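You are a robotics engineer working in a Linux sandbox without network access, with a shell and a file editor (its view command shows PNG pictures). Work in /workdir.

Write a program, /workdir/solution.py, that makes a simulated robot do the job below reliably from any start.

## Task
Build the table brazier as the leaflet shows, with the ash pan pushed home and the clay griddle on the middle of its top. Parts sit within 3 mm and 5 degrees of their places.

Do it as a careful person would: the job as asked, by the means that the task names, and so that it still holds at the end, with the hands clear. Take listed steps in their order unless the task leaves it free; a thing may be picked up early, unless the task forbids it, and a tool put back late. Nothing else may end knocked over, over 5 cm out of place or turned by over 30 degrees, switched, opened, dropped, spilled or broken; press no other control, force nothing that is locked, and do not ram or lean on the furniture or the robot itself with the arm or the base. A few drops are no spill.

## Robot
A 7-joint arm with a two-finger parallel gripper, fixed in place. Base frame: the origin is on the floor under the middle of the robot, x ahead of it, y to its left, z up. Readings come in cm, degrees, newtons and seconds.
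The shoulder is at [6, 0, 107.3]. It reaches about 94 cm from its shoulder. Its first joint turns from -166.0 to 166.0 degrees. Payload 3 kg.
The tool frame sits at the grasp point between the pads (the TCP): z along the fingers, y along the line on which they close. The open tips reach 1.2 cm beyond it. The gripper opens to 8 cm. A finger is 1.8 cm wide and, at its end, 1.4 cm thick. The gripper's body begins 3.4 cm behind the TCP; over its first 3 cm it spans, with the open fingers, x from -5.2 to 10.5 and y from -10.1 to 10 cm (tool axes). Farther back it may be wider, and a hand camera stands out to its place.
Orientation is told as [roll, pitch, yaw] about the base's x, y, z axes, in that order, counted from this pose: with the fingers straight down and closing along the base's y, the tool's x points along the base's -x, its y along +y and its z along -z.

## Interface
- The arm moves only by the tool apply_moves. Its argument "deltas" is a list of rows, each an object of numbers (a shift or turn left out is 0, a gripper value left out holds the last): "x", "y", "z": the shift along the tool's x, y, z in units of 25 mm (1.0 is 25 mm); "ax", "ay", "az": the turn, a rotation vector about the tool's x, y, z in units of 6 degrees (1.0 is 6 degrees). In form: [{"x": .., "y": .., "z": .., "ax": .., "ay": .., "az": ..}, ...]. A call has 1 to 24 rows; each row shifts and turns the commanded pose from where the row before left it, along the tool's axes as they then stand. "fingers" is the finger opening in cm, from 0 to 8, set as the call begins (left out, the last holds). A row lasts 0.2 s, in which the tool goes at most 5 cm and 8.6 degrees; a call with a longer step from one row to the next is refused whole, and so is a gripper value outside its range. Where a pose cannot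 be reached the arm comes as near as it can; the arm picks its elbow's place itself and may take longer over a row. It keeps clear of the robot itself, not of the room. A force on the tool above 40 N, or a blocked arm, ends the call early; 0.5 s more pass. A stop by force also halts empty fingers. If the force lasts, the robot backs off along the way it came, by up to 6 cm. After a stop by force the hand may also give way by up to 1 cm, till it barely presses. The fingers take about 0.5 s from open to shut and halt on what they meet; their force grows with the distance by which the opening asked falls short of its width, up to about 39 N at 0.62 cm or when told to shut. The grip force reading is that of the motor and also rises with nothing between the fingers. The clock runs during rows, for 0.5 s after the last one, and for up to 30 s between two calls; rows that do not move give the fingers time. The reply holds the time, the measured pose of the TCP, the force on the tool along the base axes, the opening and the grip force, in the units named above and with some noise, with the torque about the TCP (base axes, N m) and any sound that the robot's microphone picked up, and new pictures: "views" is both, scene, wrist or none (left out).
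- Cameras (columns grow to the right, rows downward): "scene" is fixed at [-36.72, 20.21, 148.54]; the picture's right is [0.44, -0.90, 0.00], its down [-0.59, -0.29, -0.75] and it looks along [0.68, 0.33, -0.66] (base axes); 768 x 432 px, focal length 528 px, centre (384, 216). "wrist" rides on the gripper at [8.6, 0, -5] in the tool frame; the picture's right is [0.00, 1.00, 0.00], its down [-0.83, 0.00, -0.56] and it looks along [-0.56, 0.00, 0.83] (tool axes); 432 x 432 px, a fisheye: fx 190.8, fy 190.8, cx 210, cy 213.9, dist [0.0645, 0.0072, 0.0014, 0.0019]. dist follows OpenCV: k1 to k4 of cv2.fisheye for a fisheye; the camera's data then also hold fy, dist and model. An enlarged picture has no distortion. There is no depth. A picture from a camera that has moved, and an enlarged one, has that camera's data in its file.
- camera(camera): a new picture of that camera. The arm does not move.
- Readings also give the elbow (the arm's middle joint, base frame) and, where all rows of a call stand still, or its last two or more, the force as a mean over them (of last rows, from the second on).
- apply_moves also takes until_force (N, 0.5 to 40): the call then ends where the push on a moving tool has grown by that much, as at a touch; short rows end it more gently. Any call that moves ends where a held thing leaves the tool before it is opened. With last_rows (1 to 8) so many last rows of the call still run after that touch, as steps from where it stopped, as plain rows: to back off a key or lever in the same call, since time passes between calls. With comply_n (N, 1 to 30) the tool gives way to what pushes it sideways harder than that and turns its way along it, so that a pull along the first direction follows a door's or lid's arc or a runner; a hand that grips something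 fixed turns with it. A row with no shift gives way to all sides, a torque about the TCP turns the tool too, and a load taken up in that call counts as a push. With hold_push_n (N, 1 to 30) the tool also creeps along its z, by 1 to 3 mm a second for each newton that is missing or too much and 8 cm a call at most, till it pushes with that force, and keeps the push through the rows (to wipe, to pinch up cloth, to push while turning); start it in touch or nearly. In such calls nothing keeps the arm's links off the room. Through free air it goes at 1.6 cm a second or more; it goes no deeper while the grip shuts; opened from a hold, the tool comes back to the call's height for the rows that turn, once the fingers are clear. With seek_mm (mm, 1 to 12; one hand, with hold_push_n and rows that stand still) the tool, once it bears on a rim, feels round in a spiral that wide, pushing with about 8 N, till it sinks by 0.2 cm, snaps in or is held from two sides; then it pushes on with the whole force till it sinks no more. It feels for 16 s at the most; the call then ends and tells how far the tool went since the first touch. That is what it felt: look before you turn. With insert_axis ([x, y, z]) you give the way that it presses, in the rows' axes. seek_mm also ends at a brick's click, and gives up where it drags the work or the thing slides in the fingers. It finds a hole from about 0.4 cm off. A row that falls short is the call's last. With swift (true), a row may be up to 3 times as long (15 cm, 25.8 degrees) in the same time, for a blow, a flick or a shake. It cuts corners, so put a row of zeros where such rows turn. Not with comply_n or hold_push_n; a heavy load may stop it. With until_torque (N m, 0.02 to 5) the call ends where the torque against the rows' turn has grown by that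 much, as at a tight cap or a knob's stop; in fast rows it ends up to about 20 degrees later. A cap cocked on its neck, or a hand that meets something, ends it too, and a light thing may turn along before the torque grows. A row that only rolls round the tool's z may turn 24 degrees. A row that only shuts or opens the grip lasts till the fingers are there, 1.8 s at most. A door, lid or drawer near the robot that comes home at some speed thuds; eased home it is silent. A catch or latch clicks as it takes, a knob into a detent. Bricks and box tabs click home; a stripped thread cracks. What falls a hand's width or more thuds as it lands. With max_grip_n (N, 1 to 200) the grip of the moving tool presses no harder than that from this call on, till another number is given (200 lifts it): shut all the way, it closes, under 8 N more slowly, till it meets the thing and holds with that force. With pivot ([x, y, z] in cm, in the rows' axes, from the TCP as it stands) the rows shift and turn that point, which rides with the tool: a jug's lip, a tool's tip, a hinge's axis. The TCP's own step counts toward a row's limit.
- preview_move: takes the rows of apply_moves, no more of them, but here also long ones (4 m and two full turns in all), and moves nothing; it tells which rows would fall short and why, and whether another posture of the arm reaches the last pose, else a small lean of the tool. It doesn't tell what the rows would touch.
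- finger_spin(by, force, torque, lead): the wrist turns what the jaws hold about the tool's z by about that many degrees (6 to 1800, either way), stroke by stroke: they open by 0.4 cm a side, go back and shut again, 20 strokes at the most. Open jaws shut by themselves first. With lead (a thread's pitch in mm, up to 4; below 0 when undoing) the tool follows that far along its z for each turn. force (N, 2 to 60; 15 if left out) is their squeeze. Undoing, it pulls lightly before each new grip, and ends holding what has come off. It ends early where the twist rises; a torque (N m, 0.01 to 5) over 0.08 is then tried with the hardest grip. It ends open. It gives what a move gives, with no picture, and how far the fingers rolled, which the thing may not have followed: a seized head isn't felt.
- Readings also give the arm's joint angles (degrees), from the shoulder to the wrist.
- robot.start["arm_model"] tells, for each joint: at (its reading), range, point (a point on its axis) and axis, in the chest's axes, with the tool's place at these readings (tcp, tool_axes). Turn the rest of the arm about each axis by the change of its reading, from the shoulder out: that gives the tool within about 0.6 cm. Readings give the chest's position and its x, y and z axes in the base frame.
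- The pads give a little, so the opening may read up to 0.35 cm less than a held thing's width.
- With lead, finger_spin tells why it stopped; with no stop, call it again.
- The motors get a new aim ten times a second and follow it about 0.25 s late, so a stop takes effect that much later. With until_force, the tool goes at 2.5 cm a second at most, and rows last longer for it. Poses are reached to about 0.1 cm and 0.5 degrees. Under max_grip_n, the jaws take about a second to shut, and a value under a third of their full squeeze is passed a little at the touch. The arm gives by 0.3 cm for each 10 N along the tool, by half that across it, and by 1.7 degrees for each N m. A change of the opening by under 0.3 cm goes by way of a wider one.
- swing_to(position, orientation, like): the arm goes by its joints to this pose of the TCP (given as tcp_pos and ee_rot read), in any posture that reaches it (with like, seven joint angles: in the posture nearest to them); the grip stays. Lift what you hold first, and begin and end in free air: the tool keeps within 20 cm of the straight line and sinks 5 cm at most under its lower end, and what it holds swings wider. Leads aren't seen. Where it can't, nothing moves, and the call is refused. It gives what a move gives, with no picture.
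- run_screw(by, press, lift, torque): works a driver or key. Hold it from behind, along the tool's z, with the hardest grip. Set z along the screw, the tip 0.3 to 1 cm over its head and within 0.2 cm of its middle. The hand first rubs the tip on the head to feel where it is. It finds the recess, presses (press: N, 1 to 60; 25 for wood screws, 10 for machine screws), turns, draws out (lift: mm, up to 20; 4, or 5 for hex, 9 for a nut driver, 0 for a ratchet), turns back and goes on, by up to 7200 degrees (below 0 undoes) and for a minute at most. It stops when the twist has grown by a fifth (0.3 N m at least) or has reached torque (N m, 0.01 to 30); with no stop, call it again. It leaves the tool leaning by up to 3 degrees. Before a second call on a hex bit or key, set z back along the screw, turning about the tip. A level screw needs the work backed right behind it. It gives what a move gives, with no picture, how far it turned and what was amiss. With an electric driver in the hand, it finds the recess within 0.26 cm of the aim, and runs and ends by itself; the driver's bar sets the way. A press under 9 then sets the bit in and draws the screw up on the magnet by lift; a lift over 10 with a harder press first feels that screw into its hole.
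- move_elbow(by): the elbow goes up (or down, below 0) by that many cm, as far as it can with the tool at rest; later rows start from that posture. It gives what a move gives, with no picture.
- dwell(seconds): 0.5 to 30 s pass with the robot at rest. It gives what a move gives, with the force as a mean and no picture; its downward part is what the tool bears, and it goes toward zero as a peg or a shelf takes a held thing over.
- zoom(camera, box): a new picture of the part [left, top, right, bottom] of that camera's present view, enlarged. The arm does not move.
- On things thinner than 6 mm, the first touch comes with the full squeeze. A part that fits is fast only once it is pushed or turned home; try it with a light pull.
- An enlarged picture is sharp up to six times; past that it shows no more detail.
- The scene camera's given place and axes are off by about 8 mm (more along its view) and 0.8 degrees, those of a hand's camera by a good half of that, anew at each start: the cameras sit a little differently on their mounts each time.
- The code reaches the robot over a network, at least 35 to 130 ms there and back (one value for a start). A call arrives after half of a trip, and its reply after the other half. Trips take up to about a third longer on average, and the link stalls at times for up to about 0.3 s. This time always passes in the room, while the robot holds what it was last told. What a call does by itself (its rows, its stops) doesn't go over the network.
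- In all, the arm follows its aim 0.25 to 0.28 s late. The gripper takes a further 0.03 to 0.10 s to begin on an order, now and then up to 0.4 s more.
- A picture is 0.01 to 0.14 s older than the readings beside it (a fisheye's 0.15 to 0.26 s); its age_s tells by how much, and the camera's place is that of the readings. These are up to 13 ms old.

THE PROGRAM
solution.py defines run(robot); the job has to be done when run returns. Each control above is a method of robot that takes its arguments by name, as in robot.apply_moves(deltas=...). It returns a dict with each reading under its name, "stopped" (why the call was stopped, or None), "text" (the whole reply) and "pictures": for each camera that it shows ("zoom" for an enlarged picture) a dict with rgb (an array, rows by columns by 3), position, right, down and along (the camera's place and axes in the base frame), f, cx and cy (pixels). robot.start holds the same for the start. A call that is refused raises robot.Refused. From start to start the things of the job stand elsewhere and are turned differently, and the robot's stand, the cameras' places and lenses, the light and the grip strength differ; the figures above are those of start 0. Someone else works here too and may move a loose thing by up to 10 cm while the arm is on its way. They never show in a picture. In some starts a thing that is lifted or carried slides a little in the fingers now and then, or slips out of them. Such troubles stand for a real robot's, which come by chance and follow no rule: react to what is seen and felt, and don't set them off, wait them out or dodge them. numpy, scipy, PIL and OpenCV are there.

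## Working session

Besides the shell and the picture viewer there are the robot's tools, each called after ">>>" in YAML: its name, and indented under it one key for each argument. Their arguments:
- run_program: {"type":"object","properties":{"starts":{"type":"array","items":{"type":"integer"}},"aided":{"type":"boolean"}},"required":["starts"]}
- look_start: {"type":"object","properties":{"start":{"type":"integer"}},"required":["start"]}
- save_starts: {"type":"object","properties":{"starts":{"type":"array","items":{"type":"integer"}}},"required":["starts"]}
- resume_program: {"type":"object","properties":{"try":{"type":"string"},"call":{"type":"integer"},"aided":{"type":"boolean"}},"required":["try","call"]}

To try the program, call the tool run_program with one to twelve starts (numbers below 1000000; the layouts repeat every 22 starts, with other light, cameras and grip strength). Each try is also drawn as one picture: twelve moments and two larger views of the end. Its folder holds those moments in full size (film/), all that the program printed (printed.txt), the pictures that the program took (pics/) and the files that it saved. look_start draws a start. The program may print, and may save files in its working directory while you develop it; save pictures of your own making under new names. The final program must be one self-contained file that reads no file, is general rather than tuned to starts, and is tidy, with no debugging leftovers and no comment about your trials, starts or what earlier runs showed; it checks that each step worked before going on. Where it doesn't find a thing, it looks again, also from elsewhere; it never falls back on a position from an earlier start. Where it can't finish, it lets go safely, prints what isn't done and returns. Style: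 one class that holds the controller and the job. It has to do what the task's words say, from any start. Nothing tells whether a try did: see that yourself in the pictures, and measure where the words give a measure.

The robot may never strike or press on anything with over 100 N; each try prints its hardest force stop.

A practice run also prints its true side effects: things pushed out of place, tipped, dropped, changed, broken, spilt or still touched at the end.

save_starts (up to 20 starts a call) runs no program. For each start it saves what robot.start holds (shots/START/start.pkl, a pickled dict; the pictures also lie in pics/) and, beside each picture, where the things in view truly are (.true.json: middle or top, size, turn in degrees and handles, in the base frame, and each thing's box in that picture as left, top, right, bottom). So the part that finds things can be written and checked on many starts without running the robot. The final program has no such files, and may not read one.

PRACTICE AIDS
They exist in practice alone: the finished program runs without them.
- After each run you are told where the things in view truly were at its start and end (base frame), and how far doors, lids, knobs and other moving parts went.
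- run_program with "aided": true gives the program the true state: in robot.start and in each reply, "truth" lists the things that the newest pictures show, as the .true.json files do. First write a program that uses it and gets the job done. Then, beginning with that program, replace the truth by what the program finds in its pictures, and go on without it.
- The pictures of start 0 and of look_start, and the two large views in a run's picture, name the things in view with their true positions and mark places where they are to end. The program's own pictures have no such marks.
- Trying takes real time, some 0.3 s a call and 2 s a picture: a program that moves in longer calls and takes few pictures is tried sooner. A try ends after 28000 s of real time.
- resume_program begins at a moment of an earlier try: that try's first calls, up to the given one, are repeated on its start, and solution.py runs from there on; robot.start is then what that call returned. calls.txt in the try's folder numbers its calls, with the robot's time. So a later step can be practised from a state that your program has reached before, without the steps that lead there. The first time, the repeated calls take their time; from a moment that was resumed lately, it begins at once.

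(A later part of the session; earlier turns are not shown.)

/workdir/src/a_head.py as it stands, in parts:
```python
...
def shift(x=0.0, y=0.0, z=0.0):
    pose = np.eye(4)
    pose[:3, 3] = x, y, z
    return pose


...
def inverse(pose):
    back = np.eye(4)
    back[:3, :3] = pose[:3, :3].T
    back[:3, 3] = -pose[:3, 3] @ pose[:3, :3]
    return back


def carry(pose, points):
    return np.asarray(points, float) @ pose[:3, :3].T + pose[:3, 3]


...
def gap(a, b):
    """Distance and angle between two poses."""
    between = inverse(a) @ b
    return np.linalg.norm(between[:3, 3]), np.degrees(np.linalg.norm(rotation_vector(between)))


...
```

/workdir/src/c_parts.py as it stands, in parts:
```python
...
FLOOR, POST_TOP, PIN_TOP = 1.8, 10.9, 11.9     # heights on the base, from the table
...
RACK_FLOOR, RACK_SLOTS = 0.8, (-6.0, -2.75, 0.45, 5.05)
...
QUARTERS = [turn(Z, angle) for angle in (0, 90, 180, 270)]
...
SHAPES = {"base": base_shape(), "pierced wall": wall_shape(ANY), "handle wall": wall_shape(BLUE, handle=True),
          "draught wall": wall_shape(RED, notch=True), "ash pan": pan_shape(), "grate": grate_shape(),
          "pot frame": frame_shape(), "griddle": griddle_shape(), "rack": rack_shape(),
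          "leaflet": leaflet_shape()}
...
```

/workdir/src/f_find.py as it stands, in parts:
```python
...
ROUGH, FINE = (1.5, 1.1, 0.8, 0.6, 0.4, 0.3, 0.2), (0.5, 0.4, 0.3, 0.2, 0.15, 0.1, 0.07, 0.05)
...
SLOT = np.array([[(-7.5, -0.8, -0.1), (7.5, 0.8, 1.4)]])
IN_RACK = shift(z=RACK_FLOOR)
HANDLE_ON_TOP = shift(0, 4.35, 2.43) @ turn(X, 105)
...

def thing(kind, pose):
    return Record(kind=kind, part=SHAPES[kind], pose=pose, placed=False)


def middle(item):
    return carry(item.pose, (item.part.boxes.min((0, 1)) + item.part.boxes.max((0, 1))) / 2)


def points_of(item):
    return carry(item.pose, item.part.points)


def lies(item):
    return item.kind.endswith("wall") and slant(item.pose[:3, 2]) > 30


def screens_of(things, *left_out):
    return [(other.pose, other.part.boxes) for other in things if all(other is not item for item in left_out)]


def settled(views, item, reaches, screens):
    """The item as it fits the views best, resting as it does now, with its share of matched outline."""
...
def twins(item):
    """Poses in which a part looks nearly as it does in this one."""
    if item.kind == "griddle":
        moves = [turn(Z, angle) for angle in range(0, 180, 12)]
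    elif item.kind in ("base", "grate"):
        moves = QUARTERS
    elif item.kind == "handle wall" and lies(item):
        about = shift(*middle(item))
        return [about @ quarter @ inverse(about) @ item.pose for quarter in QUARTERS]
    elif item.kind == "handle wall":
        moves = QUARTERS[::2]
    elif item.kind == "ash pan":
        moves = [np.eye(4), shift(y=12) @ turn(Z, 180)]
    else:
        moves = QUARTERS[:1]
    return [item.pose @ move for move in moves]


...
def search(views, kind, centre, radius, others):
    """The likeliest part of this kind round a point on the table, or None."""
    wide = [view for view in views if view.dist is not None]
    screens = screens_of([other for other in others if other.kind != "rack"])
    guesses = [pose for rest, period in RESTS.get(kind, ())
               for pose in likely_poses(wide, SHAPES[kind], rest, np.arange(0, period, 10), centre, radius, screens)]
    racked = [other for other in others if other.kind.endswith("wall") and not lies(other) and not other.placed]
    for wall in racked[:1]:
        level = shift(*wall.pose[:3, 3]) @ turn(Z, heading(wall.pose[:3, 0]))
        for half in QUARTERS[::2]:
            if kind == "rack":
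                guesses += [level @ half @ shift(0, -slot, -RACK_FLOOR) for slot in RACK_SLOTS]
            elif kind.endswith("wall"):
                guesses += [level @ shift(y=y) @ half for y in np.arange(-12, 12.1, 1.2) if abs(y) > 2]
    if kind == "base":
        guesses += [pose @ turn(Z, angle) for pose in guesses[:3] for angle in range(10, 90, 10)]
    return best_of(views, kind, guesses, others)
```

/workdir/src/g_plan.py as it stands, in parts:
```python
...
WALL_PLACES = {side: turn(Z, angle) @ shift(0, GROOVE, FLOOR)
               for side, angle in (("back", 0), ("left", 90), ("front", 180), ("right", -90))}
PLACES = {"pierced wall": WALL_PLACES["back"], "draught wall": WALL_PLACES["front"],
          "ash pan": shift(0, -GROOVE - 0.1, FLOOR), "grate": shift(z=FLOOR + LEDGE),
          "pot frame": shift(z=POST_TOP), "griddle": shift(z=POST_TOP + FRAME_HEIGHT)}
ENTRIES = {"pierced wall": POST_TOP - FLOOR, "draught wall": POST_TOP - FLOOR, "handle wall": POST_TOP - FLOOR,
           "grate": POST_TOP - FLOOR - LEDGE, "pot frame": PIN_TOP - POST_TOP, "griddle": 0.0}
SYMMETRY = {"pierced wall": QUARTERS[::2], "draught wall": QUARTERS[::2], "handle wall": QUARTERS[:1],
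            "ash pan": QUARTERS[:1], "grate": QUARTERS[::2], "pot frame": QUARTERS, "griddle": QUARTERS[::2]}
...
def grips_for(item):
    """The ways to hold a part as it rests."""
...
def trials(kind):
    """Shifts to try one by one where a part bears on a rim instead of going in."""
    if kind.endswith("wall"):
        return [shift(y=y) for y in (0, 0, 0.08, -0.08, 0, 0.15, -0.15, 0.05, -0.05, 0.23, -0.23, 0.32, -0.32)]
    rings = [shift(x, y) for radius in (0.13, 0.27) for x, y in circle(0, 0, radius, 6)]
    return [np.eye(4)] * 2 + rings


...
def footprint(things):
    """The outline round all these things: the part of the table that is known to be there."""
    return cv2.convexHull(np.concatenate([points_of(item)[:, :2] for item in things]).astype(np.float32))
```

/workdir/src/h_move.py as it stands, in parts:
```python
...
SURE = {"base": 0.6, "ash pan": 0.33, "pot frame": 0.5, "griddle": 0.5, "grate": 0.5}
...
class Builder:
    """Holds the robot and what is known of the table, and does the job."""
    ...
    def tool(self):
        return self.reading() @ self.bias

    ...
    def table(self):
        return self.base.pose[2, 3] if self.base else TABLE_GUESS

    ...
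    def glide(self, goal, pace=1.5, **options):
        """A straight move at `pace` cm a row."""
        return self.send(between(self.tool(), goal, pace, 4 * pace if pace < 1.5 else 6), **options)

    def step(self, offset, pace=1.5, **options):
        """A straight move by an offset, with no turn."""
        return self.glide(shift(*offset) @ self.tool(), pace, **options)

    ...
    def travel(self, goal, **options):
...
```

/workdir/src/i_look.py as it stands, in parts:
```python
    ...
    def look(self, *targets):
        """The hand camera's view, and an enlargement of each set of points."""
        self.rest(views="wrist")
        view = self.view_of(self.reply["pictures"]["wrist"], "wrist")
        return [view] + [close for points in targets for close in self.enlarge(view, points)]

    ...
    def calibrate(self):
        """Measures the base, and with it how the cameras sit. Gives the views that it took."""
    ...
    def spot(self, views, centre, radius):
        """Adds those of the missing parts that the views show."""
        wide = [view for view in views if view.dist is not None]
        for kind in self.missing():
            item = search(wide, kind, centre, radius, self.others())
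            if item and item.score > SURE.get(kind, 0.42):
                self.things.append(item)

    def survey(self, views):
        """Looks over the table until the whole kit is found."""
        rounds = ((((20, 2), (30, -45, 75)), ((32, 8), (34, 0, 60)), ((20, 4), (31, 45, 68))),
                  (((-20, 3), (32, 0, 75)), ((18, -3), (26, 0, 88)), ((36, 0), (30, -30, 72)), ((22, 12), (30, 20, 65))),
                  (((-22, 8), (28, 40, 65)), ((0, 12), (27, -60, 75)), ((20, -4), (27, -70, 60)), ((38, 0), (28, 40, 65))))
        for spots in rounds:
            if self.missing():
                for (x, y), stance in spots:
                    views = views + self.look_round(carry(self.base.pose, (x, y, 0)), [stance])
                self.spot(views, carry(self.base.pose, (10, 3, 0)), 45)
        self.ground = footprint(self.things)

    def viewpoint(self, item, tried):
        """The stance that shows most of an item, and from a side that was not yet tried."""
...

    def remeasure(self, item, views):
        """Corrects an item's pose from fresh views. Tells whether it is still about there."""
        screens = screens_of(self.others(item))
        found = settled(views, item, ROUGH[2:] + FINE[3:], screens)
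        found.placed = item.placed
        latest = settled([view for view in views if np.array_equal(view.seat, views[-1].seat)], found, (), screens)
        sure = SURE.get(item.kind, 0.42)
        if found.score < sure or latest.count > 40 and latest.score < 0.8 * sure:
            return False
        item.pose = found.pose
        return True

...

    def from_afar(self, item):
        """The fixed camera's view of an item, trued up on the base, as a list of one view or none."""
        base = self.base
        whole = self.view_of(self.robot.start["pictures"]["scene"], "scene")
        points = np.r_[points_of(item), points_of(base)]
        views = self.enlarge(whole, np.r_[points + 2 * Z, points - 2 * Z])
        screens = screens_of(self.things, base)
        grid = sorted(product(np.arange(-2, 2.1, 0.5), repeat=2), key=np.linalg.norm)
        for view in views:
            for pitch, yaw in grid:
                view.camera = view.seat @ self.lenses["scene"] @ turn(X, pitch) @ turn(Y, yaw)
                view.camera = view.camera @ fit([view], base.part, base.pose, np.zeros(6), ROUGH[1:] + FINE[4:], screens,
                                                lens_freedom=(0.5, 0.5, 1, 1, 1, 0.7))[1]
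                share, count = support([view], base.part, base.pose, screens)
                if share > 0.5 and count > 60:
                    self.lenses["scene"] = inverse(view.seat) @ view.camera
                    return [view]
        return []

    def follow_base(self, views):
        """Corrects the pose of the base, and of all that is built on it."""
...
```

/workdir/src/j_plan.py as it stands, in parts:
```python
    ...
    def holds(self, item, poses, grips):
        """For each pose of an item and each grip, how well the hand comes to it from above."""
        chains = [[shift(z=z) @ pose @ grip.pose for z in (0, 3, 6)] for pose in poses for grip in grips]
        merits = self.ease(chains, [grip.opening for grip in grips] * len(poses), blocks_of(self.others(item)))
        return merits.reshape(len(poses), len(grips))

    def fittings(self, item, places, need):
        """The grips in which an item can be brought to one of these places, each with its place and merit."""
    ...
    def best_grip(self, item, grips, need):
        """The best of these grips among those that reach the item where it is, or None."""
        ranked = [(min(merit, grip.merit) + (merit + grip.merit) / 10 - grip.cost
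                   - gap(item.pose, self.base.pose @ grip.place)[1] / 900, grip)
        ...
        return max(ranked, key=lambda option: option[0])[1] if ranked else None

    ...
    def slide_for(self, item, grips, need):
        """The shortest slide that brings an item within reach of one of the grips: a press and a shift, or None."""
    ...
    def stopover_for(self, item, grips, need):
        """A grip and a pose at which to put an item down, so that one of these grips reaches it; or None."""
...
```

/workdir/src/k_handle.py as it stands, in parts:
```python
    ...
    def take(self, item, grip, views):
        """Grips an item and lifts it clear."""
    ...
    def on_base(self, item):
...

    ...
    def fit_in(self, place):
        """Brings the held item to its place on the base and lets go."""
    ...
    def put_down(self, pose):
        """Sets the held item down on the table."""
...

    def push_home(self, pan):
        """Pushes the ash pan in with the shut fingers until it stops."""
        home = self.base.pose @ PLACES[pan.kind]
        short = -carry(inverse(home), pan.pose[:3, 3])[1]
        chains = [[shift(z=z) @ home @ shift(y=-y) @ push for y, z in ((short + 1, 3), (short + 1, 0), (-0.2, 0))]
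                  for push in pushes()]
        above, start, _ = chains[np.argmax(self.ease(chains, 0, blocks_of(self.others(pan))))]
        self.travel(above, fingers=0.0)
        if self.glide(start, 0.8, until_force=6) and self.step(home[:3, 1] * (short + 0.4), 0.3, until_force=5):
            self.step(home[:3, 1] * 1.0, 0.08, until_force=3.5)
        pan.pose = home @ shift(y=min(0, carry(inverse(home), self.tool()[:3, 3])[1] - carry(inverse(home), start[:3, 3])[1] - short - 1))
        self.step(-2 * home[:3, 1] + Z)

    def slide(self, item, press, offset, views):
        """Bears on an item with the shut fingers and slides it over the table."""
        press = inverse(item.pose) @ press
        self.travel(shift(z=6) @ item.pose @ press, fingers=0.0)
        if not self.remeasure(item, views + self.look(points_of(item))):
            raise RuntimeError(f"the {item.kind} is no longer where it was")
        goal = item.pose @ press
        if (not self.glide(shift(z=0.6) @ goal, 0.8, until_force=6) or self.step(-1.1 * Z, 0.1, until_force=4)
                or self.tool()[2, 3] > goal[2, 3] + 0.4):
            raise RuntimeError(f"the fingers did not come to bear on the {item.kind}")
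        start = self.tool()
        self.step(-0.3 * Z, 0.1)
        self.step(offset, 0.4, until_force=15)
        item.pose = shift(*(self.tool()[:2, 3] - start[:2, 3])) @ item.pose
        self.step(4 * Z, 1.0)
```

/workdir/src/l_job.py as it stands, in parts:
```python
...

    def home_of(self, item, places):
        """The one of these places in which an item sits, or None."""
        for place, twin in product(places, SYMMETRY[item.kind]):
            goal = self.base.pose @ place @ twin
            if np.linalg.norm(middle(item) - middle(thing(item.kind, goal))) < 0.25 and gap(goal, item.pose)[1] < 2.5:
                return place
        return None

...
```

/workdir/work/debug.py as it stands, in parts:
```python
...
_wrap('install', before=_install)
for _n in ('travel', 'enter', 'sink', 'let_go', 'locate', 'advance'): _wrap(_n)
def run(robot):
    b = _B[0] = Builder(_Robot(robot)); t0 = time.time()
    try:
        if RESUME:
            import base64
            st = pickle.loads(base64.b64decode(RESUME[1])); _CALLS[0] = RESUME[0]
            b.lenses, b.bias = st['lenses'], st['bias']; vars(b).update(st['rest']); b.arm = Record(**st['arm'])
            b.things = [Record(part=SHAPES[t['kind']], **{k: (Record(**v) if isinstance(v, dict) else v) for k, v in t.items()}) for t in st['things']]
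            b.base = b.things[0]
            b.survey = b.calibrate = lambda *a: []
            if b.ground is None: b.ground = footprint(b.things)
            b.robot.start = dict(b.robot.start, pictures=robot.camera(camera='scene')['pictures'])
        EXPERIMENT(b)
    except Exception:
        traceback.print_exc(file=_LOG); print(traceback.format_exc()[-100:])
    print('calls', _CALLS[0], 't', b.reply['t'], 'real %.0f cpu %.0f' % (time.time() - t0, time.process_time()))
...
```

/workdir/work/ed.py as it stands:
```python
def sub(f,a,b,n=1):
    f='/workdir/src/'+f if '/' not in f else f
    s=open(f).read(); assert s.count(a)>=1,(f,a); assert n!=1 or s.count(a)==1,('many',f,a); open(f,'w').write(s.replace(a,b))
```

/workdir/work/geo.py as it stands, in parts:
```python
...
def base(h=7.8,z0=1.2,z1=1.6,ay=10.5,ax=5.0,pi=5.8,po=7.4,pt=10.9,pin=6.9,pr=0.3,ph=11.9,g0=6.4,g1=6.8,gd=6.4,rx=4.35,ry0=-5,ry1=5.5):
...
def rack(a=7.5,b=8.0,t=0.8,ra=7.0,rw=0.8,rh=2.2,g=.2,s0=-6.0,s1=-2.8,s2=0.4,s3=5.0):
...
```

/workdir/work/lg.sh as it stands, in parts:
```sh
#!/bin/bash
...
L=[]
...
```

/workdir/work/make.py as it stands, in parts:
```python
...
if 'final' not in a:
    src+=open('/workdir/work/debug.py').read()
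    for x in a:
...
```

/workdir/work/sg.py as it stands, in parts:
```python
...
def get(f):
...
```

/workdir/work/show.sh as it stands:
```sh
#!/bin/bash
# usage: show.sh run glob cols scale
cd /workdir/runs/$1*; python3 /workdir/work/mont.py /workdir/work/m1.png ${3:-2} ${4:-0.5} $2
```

View /workdir/runs/025_start9/film.png

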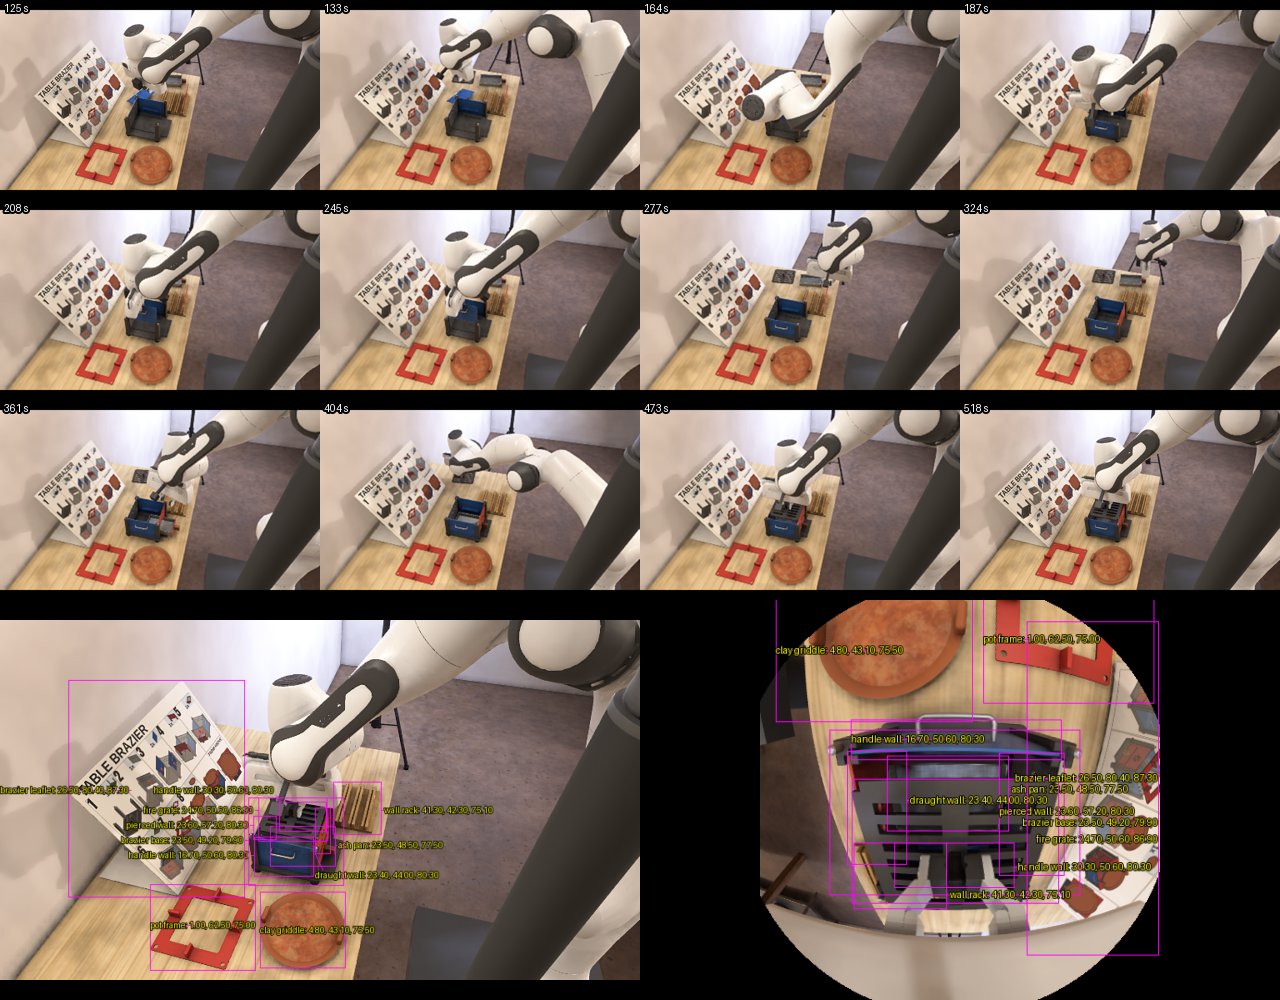

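```bash
cd /workdir; grep -n -E 'REMEASURE' runs/025*/log.txt | cut -c1-190 | sed -n '3,10p;20,22p'; work/lg.sh 025 'd004_sight' 16 150 | tail -14; work/show.sh 025 'd005*.jpg' 1 0.8
```

```text
37:REMEASURE handle wall True (-6.77 0.06 2.01 | -0.2 -0.1 90.0) change (0.06 0.17 0.21 | -0.2 -0.1 0.0) err [-0.2  0.1  0.2] tilt 0/0 d005_re_handle_wall
41:REMEASURE handle wall True (-6.67 0.01 1.83 | 0.2 0.0 90.0) change (-0.05 -0.09 -0.17 | 0.3 0.1 -0.1) err [-0.1  0.   0. ] tilt 0/0 d006_re_handle_wall
66:REMEASURE handle wall True (-6.75 -0.06 2.08 | -0.4 -0.2 90.3) change (-0.06 0.15 0.28 | -0.4 -0.2 0.3) err [-0.2  0.1  0.3] tilt 0/0 d008_re_handle_wall
70:REMEASURE handle wall True (-6.65 -0.12 1.85 | 0.3 0.0 90.2) change (-0.06 -0.10 -0.24 | 0.6 0.2 -0.1) err [-0.   0.1  0.1] tilt 0/0 d009_re_handle_wall
103:REMEASURE handle wall True (-6.69 0.03 2.02 | -0.2 -0.1 90.2) change (0.03 0.09 0.22 | -0.2 -0.1 0.2) err [-0.1  0.1  0.2] tilt 0/0 d012_re_handle_wall
107:REMEASURE draught wall True (17.87 -14.28 0.81 | 1.3 -0.0 0.5) change (0.03 0.06 0.00 | 0.6 -0.0 0.2) err [-0.   0.1  0. ] tilt 1/2 d013_re_draught_wall
111:REMEASURE draught wall True (17.83 -14.18 0.82 | 1.9 -0.0 0.4) change (-0.04 0.09 0.00 | 0.6 0.0 -0.1) err [-0.1  0.1  0. ] tilt 2/2 d014_re_draught_wall
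134:REMEASURE draught wall True (-0.05 -6.68 1.83 | -0.5 -0.2 -0.4) change (-0.05 -0.08 0.03 | -0.5 -0.2 -0.4) err [0.  0.1 0. ] tilt 1/0 d016_re_draught_wall
 #98 t165.0 1 {uf: 6} @(-6.56 -0.03 11.42 | 12.7 -0.1 90.0) F [0.2, 0.7, -2.7] w 5.22 21.4
 #99 t167.8 11 {uf: 3} @(-6.63 0.02 10.65 | 12.7 -0.1 90.0) F [0.1, 0.0, -3.1] w 5.22 21.2 
 #100 t170.2 9 {uf: 4} (-8.26 -0.22 17.72 | -0.6 58.6 179.5) F [1.0, -0.2, -2.2] w 5.22 22.0 
 #101 t175.0 21 {uf: 6} @(-6.69 0.06 2.08 | -0.1 -0.3 90.0) F [0.4, -0.9, -3.3] w 5.22 21.1 
 #102 t176.9 8 {uf: 4} @(-6.67 0.04 1.92 | -0.1 -0.3 90.0) F [0.2, 0.1, 0.0] w 5.22 21.0 STOP 7
 #103 t178.3 3 {fingers: 6.8} (-8.29 -0.10 9.35 | -0.6 58.6 179.6) F [-0.05, 0.12, -0.04] w 6.8 0.0
 #104 t181.2 5 {uf: 10} (-9.01 -0.15 14.77 | -0.6 58.5 179.6) F [1.0, -0.7, 0.0] w 6.8 0.1
 #105 t186.7 24 (-8.43 -0.51 18.59 | -5.2 -8.1 6.9) F [0.5, 0.6, -0.6] w 6.8 0.1 
 #106 t187.9 3 (-7.80 0.09 19.24 | 0.1 -5.1 -12.4) F [0.2, -0.7, 0.6] w 6.8 0.2
REMEASURE handle wall True (-6.77 0.06 2.01 | -0.2 -0.1 90.0) change (0.06 0.17 0.21 | -0.2 -0.1 0.0) err [-0.2 0.1 0.2] tilt 0/0 d005_re_handle_wall
TAKE handle wall (-0.00 0.00 8.50 | 0.0 -0.0 0.0)
 #109 t192.4 14 {fingers: 1.7} (-6.67 0.01 16.54 | -0.4 0.0 90.5) F [0.6, 0.6, 0.1] w 1.69 0.1 
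REMEASURE handle wall True (-6.67 0.01 1.83 | 0.2 0.0 90.0) change (-0.05 -0.09 -0.17 | 0.3 0.1 -0.1) err [-0.1 0. 0. ] tilt 0/0 d006_re_handle_wall
 #112 t195.5 3 {uf: 6} (-6.62 -0.06 13.03 | 0.0 0.2 89.8) F [0.3, 1.3, 0.8] w 1.69 0.1
```

View /workdir/work/m1.png

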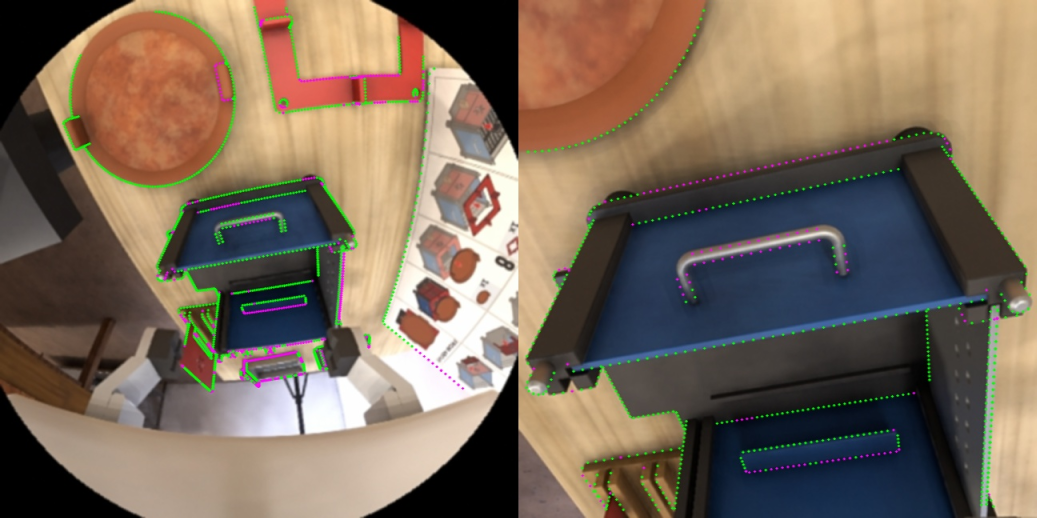

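```bash
cd /workdir/work; cp -r ../src src_bak2; python3 - <<'E'
from ed import sub
def cut(f,a,b,new):
    f='/workdir/src/'+f; s=open(f).read(); i=s.index(a); j=s.index(b,i+1) if b else len(s); open(f,'w').write(s[:i]+new+s[j:])
sub('f_find.py','''    elif item.kind in ("base", "grate"):
        moves = QUARTERS
''','''    elif item.kind == "base":
        moves = QUARTERS
    elif item.kind == "grate":
        moves = [quarter @ slot for quarter in QUARTERS[:2] for slot in NEXT_SLOTS]
''')
sub('f_find.py','IN_RACK = ','NEXT_SLOTS = [shift(x) for x in (0, -1.5, 1.5)]      # the grate looks much the same one slot on\nIN_RACK = ')
sub('f_find.py','''    if kind == "base":
        guesses +=''','''    if kind.endswith("wall"):
        guesses += [rack.pose @ shift(0, slot, RACK_FLOOR) @ half for rack in others if rack.kind == "rack"
                    for slot in RACK_SLOTS for half in QUARTERS[::2]]
    if kind == "base":
        guesses +=''')
cut('i_look.py','    def remeasure(','    def from_afar(','''    def remeasure(self, item, views, radius=0):
        """Corrects an item's pose from fresh views, searching this far round it too. Tells whether it was found."""
        others = self.others(item)
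        screens, guesses = screens_of(others), [item]
        if item.kind == "grate" and not item.placed:
            guesses += [thing(item.kind, item.pose @ slot) for slot in NEXT_SLOTS[1:]]
        if radius:
            guesses += filter(None, [search(views, item.kind, np.r_[middle(item)[:2], self.table()], radius, others)])
        fits = [settled(views, guess, ROUGH[2:] + FINE[3:], screens) for guess in guesses]
        found = max(fits, key=lambda fitted: fitted.score + 0.04 * (fitted is fits[0]))
        found.placed = item.placed and found is fits[0]
        latest = settled([view for view in views if np.array_equal(view.seat, views[-1].seat)], found, (), screens)
        sure = SURE.get(item.kind, 0.42)
        if found.score < sure or latest.count > 40 and latest.score < 0.8 * sure:
            return False
        item.pose, item.placed = found.pose, found.placed
        return True

    def locate(self, item, place):
        """Looks at an item and corrects its pose. Gives the views.

        What was put on the base and seems out of place is looked at from a second side.
        """
        views, tried = [], []
        for _ in range(4):
            before = middle(item)
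            self.travel(self.viewpoint(item, tried))
            views += self.look(points_of(item))
            tried.append(views[-1].camera[:3, 3])
            if item.placed:
                self.follow_base(views)
            if not self.remeasure(item, views, 0 if item.placed and len(tried) < 2 else 14):
                views = views[-2:]
            elif np.linalg.norm(middle(item) - before) > 4:
                tried = []
            elif len(tried) > 1 or not item.placed or self.offset(item, place) > 1.5 or self.at_home(item, place):
                return views
        self.things.remove(item)
        raise RuntimeError(f"the {item.kind} is not where it was")

''')
sub('i_look.py','''                self.spot(views, carry(self.base.pose, (10, 3, 0)), 45)
        self.ground = footprint(self.things)
''','''                self.spot(views, carry(self.base.pose, (10, 3, 0)), 45)
''')
sub('f_find.py','''def thing(kind, pose):
    return Record(kind=kind, part=SHAPES[kind], pose=pose, placed=False)
''','''def thing(kind, pose):
    return Record(kind=kind, part=SHAPES[kind], pose=pose, placed=False, done=False)
''')
sub('i_look.py','''        self.things.remove(item)
''','''        self.things = self.others(item)
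''')
cut('k_handle.py','        if self.glide(start, 0.8','    def slide(','''        if not self.glide(start, 0.8, until_force=6):
            raise RuntimeError("the hand met something on the way to the ash pan's knob")
        for _ in range(4):
            short = carry(inverse(start), end[:3, 3]) - carry(inverse(start), self.tool()[:3, 3])
            short = (start[:3, :3] @ short) @ home[:3, 1]
            if short < 0.9 or self.step(home[:3, 1] * (short - 0.8), 0.3, until_force=6):
                self.step(home[:3, 1] * 1.3, 0.08, until_force=4)
                break
        pan.pose = home @ shift(y=min(0, (self.tool() - end)[:3, 3] @ home[:3, 1]))
        self.step(-2 * home[:3, 1] + Z)

''')
sub('k_handle.py','''            short = carry(inverse(start), end[:3, 3]) - carry(inverse(start), self.tool()[:3, 3])
            short = (start[:3, :3] @ short) @ home[:3, 1]
''','''            short = (end - self.tool())[:3, 3] @ home[:3, 1]
''')
sub('k_handle.py','(short + 1, 0), (-0.2, 0))]','(short + 1, 0), (0, 0))]')
sub('k_handle.py','above, start, _ = chains','above, start, end = chains')
cut('l_job.py','    def home_of(',None,'''    def offset(self, item, place):
        """How far an item is from a place; ten degrees count for a centimetre."""
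        goals = [thing(item.kind, self.base.pose @ place @ twin) for twin in SYMMETRY[item.kind]]
        return min(max(np.linalg.norm(middle(item) - middle(goal)), gap(goal.pose, item.pose)[1] / 10) for goal in goals)

    def at_home(self, item, place):
        return self.offset(item, place) < 0.25

    def advance(self, item, place, views):
        """Takes an item to its place, or else to where it can be taken from."""
        if item.kind == "ash pan" and item.placed:
            return self.push_home(item)
        goals = [place]
        if item.kind == "handle wall" and lies(item) and place is WALL_PLACES["right"]:
            goals.append(WALL_PLACES["left"])
        for need in (0.7, 0.3, 0.1):
            options = [self.fittings(item, [goal], need) for goal in goals]
            for grips in filter(None, options):
                grip = self.best_grip(item, grips, need)
                if grip:
                    self.take(item, grip, views)
                    return self.fit_in(grip.place)
            grips = sum(options, [])
            slide = grips and item.kind in ("handle wall", "grate") and self.slide_for(item, grips, need)
            if slide:
                return self.slide(item, *slide, views)
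            stopover = grips and not item.kind.endswith("wall") and self.stopover_for(item, grips, need)
            if stopover:
                self.take(item, stopover[0], views)
                return self.put_down(stopover[1])
        raise RuntimeError(f"the hand cannot get at the {item.kind}")

    def choose(self, kind):
        """The item of this kind to work on next: one that is begun, else the one that is easiest to take."""
        def waiting():
            return [item for item in self.things if item.kind == kind and not item.done]

        def trouble(item):
            grips = grips_for(item)
            return 2 * lies(item) - 4 * item.placed - min(self.holds(item, [item.pose], grips).max(), 1)

        if not waiting():
            self.survey([])
        if not waiting():
            raise RuntimeError(f"the {kind} is nowhere to be seen")
        return min(waiting(), key=trouble)

    def recover(self):
        """Frees the hand after a mishap: what it holds goes back to where it came from."""
        if self.held:
            item = self.held
            if self.on_base(item):
                self.step((self.table() + PIN_TOP + 0.5 - item.pose[2, 3]) * Z, 0.5, until_force=15)
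            self.put_down(item.origin)
        else:
            self.step(4 * Z, 0.8, until_force=10, fingers=min(8.0, self.reply["grip_width"] + 1.5))

    def install(self, kind, place):
        """Works until a part of this kind is seen to sit in its place. Tells whether it does."""
        for _ in range(12):
            try:
                item = self.choose(kind)
                views = self.locate(item, place)
                if self.at_home(item, place):
                    item.placed = item.done = True
                    return True
                self.advance(item, place, views)
            except RuntimeError as mishap:
                print(mishap)
                self.recover()
        return False

    def build(self):
        self.survey(self.calibrate())
        self.ground = footprint(self.things)
        for number, (kind, place) in enumerate(STEPS):
            if sum(item.done for item in self.things) <= number and not self.install(kind, place):
                print("Not done:", ", ".join(kind for kind, _ in STEPS[number:]))
                return


def run(robot):
    Builder(robot).build()
''')
sub('g_plan.py','ENTRIES = ','''STEPS = [("pierced wall", WALL_PLACES["back"]), ("handle wall", WALL_PLACES["right"]),
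         ("handle wall", WALL_PLACES["left"])] + list(PLACES.items())[1:]
ENTRIES = ''')
sub('/workdir/work/debug.py',"b.base = b.things[0]","""b.base = b.things[0]
            for t in b.things: vars(t).setdefault('done', t.placed)""")
sub('/workdir/work/debug.py',"b.survey = b.calibrate = lambda *a: []","b.calibrate = lambda *a: []")
sub('/workdir/work/debug.py',"            if b.ground is None: b.ground = footprint(b.things)\n","")
sub('/workdir/work/debug.py',"for _n in ('travel',","for _n in ('choose', 'push_home', 'put_down', 'travel',")
E
python3 make.py 025_start9:225; grep -n -B1 -A1 '^24[5-9] \|^25[0-2] ' ../runs/025*/calls.txt | head -3; ls ../runs/025*/*.pkl | grep state; head -3 ../runs/025*/calls.txt; sed -n '79,83p;224,230p' ../runs/025*/calls.txt
```

```text
1610 lines
244-244 420.0 s apply_moves
245:245 422.0 s apply_moves
246:246 423.6 s apply_moves
../runs/025_start9/state158.pkl
../runs/025_start9/state182.pkl
../runs/025_start9/state225.pkl
../runs/025_start9/state79.pkl
1 2.2 s apply_moves
2 3.0 s apply_moves
3 7.7 s apply_moves
79 126.2 s apply_moves
80 126.2 s camera
81 131.8 s apply_moves
82 132.6 s apply_moves
83 133.4 s apply_moves
224 392.6 s apply_moves
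225 393.4 s apply_moves
226 393.4 s zoom
227 396.7 s apply_moves
228 397.4 s apply_moves
229 397.5 s zoom
230 400.2 s apply_moves
```

```bash
cd /workdir/work; cp ../runs/025_start9/state225.pkl ../runs/025_start9/state226.pkl; sed -i 's/_CALLS\[0\] = RESUME\[0\]/_CALLS[0] = RESUME[0] + 1/' debug.py; python3 make.py 025_start9:226
```

```text
1610 lines
```

>>> resume_program:
  try: "025_start9"
  call: 226
  aided: true

```text
start 9: the program ran to its end; ended at 815 s after 235 calls; force stops 0; side effects: none; picture: runs/026_start9/film.png
truly, at the start (base frame, cm): pierced wall middle [41.3, 39.5, 79.3], turned 1.0 degrees; handle wall middle [40.9, 59.4, 75.5], turned 157.0 degrees; handle wall middle [41.3, 47.4, 79.3], turned 1.0 degrees; draught wall middle [41.4, 36.2, 79.3], turned 1.0 degrees; ash pan middle [58.5, 45.9, 75.7], turned 10.0 degrees; fire grate middle [59.1, 63.5, 75.5], turned 9.0 degrees; pot frame middle [1.0, 62.5, 75.0], turned 0.0 degrees; clay griddle middle [4.8, 43.1, 75.5], turned 87.0 degrees; wall rack middle [41.3, 42.3, 75.1], turned 1.0 degrees
truly, at the end (base frame, cm): pierced wall middle [23.6, 57.2, 80.3], turned 0.0 degrees; handle wall middle [16.7, 50.6, 80.3], turned 90.0 degrees; handle wall middle [30.3, 50.6, 80.3], turned -90.0 degrees; draught wall middle [23.4, 44.0, 80.3], turned 0.0 degrees; ash pan middle [23.5, 48.5, 77.5], turned 0.0 degrees; fire grate middle [23.5, 50.6, 81.1], turned 0.0 degrees; pot frame middle [1.0, 62.5, 75.0], turned 0.0 degrees; clay griddle middle [4.8, 43.1, 75.5], turned 87.0 degrees; brazier base middle [23.5, 49.2, 79.9], turned 0.0 degrees; wall rack middle [41.3, 42.3, 75.1], turned 1.0 degrees; brazier leaflet middle [26.5, 80.4, 87.3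], turned 0.0 degrees
the grate is not where it was
the grate is nowhere to be seen
the grate is nowhere to be seen
the grate is nowhere to be seen
the grate is nowhere to be seen
the grate is nowhere to be seen
the grate is nowhere to be seen
the grate is nowhere to be seen
Not done: grate, pot frame, griddle
calls 461 t 815.2 real 338 cpu 79
```

```bash
cd /workdir; grep -n -E 'INSTALL|TAKE|SLIDE|SIGHT|RAISE|REMEAS' runs/026*/log.txt | sed 's/base ([^)]*)//' | cut -c1-190 | head -24; work/lg.sh 026 'TAKE grate' 32 130 | tail -24;  work/show.sh 026 'd00[789]*.jpg' 1 0.5
```

```text
1:INSTALL grate call 227 cpu 1
4:REMEASURE grate True (35.56 13.00 -0.01 | -0.0 0.0 8.3) change (-0.02 0.18 -0.00 | 0.0 0.0 0.0) err [-0.   0.2  0. ] tilt 0/0 d001_re_grate
5:SLIDE grate (36.01 13.00 4.38 | -0.0 -20.0 0.0) [-2.8 -2.8  0. ]
8:REMEASURE grate True (35.56 12.99 -0.01 | -0.0 0.0 8.3) change (-0.00 -0.01 -0.01 | 0.0 0.0 0.0) err [-0.   0.2  0. ] tilt 0/0 d002_re_grate
16:REMEASURE grate True (33.76 11.27 -0.01 | -0.0 0.0 6.7) change (1.20 0.81 0.00 | 0.0 -0.0 -1.6) err [-0.  0.  0.] tilt 0/0 d003_re_grate
17:SLIDE grate (34.53 11.48 4.21 | -0.0 -5.0 15.0) [-2. -0.  0.]
20:REMEASURE grate True (33.75 11.28 -0.02 | -0.0 0.0 6.7) change (-0.01 0.01 -0.01 | 0.0 -0.0 -0.0) err [-0.   0.1 -0. ] tilt 0/0 d004_re_grate
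28:REMEASURE grate True (33.16 11.39 -0.02 | -0.0 0.0 6.7) change (-0.14 0.09 -0.00 | 0.0 0.0 0.0) err [-0.   0.1 -0. ] tilt 0/0 d005_re_grate
29:SLIDE grate (33.96 11.39 4.21 | -0.0 -5.0 0.0) [-2. -0.  0.]
32:REMEASURE grate True (33.15 11.40 -0.02 | -0.0 0.0 6.7) change (-0.01 0.01 0.00 | 0.0 0.0 0.0) err [-0.   0.1 -0. ] tilt 0/0 d006_re_grate
40:REMEASURE grate True (32.05 11.48 0.01 | -0.0 0.0 6.7) change (0.80 -0.04 0.02 | -0.0 -0.0 -0.1) err [-0.   0.2  0. ] tilt 0/0 d007_re_grate
41:TAKE grate (-0.00 0.00 2.65 | 0.0 -0.0 0.0)
44:REMEASURE grate True (32.05 11.45 -0.00 | -0.0 0.0 6.7) change (-0.00 -0.03 -0.01 | 0.0 0.0 0.0) err [-0.   0.1  0. ] tilt 0/0 d008_re_grate
51:SIGHT grate  item (32.06 11.45 3.06 | 0.0 -0.1 6.4) from grip (0.02 -0.00 0.06 | -0.0 -0.2 0.1) ['0.77/389'] err [-0.   0.1 -0. ] tilt 0/0 d009_sight_grate
54:SIGHT grate  item (0.02 0.03 12.08 | -0.1 0.1 -0.0) from grip (0.02 -0.00 0.05 | -0.0 -0.2 0.1) ['0.71/388', '0.73/388', '0.49/252'] err [-0.   0.1 -0. ] tilt 0/0 d010_sight_grate
79:REMEASURE grate True (0.04 0.18 6.21 | 0.8 -1.3 0.4) change (0.04 0.18 0.61 | 0.8 -1.3 0.4) err [-0.2  0.2  0.6] tilt 2/0 d011_re_grate
82:REMEASURE grate False (0.03 0.16 6.21 | 0.8 -1.3 0.4) change (0.00 0.00 0.00 | 0.0 0.0 0.0) err [-0.1 -0.2  0.6] tilt 2/0 d012_re_grate
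85:REMEASURE grate False (0.01 0.09 6.21 | 0.8 -1.3 0.4) change (0.00 0.00 0.00 | -0.0 0.0 0.0) err [-0.1 -0.3  0.6] tilt 2/0 d013_re_grate
88:REMEASURE grate False (-0.00 0.00 6.21 | 0.8 -1.3 0.3) change (0.00 0.00 0.00 | 0.0 0.0 0.0) err [-0.1 -0.4  0.6] tilt 2/0 d014_re_grate
89:RAISE in locate the grate is not where it was
146:RAISE in choose the grate is nowhere to be seen
203:RAISE in choose the grate is nowhere to be seen
260:RAISE in choose the grate is nowhere to be seen
317:RAISE in choose the grate is nowhere to be seen
 #272 t477.5 22 (-0.03 -0.00 14.81 | -0.2 0.3 0.1) F [0.3, -0.3, -3.7] w 0.96 21.4 
SIGHT grate base (-0.05 0.01 -0.00 | 0.0 0.0 -0.0) item (0.02 0.03 12.08 | -0.1 0.1 -0.0) from grip (0.02 -0.00 0.05 | -0.0 -0.2 0
 #276 t480.7 2 {uf: 6} @(0.06 -0.05 11.34 | -0.1 0.1 -0.0) F [0.0, -0.2, -2.9] w 0.96 22.0
 #277 t481.5 1 {uf: 6} @(-0.05 0.03 11.34 | -0.1 0.1 -0.0) F [0.0, 0.2, -3.4] w 0.96 22.1
 #278 t482.3 1 {uf: 6} @(-0.05 0.02 11.21 | -0.1 0.1 -0.0) F [1.0, -0.7, -3.7] w 0.96 22.2
 #279 t483.1 1 {uf: 6} @(-0.04 -0.06 11.34 | -0.1 0.1 -0.0) F [0.0, -0.1, -4.0] w 0.96 22.0
 #280 t483.8 1 {uf: 6} @(0.04 0.05 11.30 | -0.1 0.1 -0.0) F [-0.7, -0.1, -3.8] w 0.96 21.8
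 #281 t484.6 1 {uf: 6} @(-0.06 0.02 11.29 | -0.1 0.1 -0.0) F [0.1, 0.4, -3.5] w 0.96 22.1
 #282 t485.4 1 {uf: 6} @(0.01 0.05 11.29 | -0.1 0.1 -0.0) F [-0.4, -0.2, -3.3] w 0.96 21.8
 #283 t488.7 14 {uf: 3} @(0.06 0.04 10.31 | -0.1 0.1 -0.0) F [-0.2, 0.6, -4.1] w 0.96 21.7 
 #284 t491.5 11 {uf: 6} @(0.02 0.07 6.03 | -0.1 0.1 -0.0) F [0.5, 0.4, -3.9] w 0.96 21.9 
 #285 t493.8 10 {uf: 4} @(0.08 0.04 5.57 | -0.0 -0.1 -0.0) F [0.5, -0.4, -2.7] w 0.96 22.1 STOP 9
 #286 t495.2 3 {fingers: 2.96} (0.12 -0.06 8.27 | -0.1 0.1 0.2) F [-0.05, -0.23, -0.22] w 2.98 0.0
 #287 t498.1 5 {uf: 10} (0.06 -0.07 14.04 | -0.1 0.1 0.2) F [0.3, -0.1, -0.5] w 2.98 0.1
 #288 t499.6 4 (2.37 -1.02 20.03 | -0.0 9.9 -19.0) F [-0.2, -0.7, 0.5] w 2.98 0.1
REMEASURE grate True (0.04 0.18 6.21 | 0.8 -1.3 0.4) change (0.04 0.18 0.61 | 0.8 -1.3 0.4) err [-0.2 0.2 0.6] tilt 2/0 d011_re_gr
 #291 t505.4 20 (0.62 -0.50 20.80 | 0.1 -5.0 131.4) F [1.3, 0.1, 0.9] w 2.98 0.0 
REMEASURE grate False (0.03 0.16 6.21 | 0.8 -1.3 0.4) change (0.00 0.00 0.00 | 0.0 0.0 0.0) err [-0.1 -0.2 0.6] tilt 2/0 d012_re_g
 #294 t511.6 9 (-0.24 -0.80 20.78 | 0.0 -5.0 71.7) F [0.1, -1.0, 0.2] w 2.98 0.1 
REMEASURE grate False (0.01 0.09 6.21 | 0.8 -1.3 0.4) change (0.00 0.00 0.00 | -0.0 0.0 0.0) err [-0.1 -0.3 0.6] tilt 2/0 d013_re_
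 #297 t517.1 6 (-0.19 1.64 20.63 | 0.1 10.0 101.9) F [-0.7, 0.1, -0.1] w 2.98 0.1
REMEASURE grate False (-0.00 0.00 6.21 | 0.8 -1.3 0.3) change (0.00 0.00 0.00 | 0.0 0.0 0.0) err [-0.1 -0.4 0.6] tilt 2/0 d014_re_
RAISE in locate the grate is not where it was
 #300 t522.2 5 {uf: 10, fingers: 4.48} (-0.00 0.38 24.67 | 0.1 9.9 101.7) F [0.3, -0.3, 0.2] w 4.49 0.0
```

View /workdir/work/m1.png

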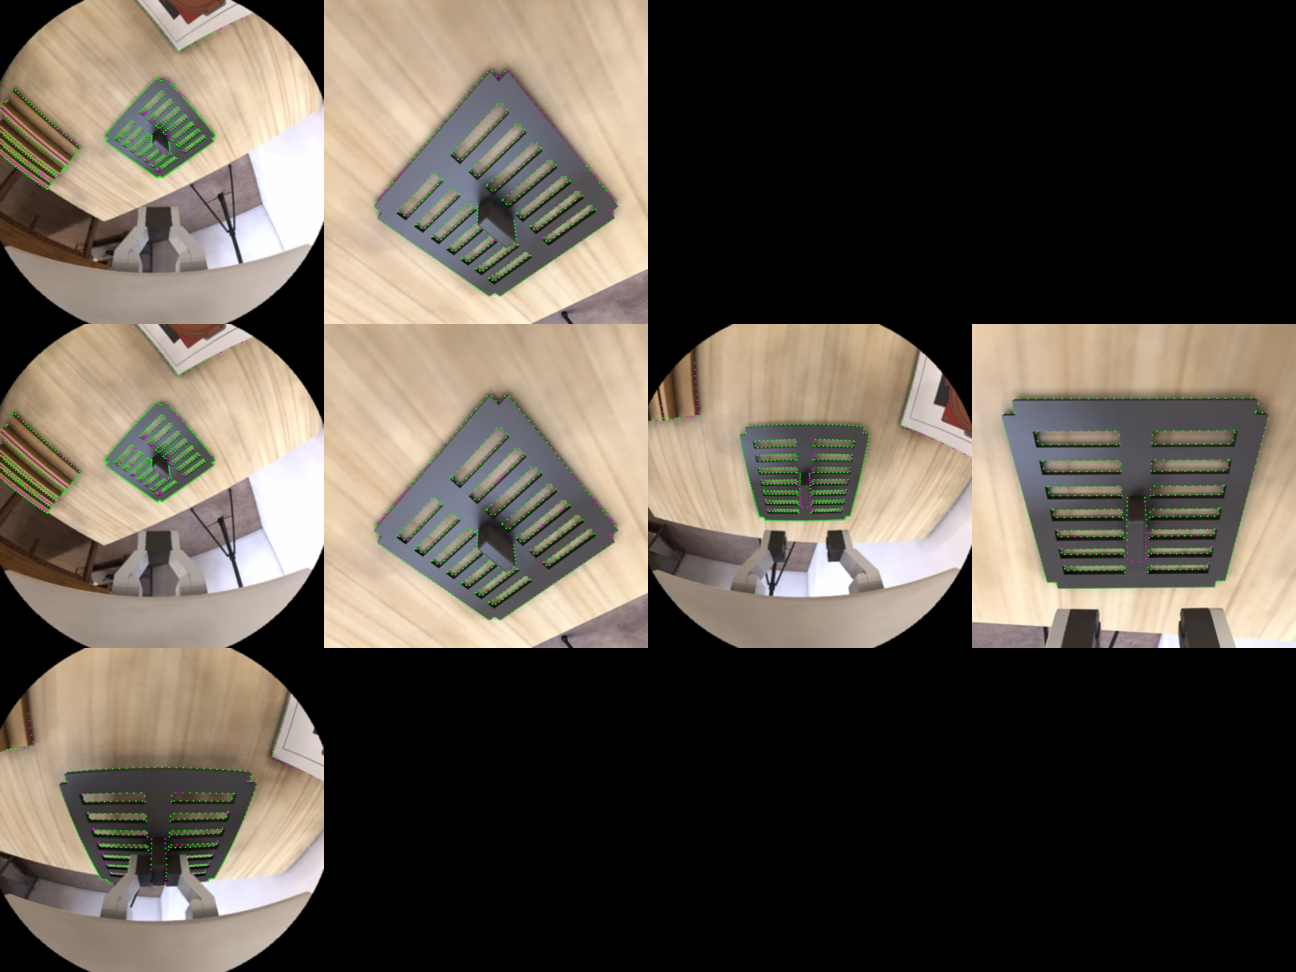

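```bash
cd /workdir; work/show.sh 026 'd011*.jpg' 1 1.0
```

```text
(no output)
```

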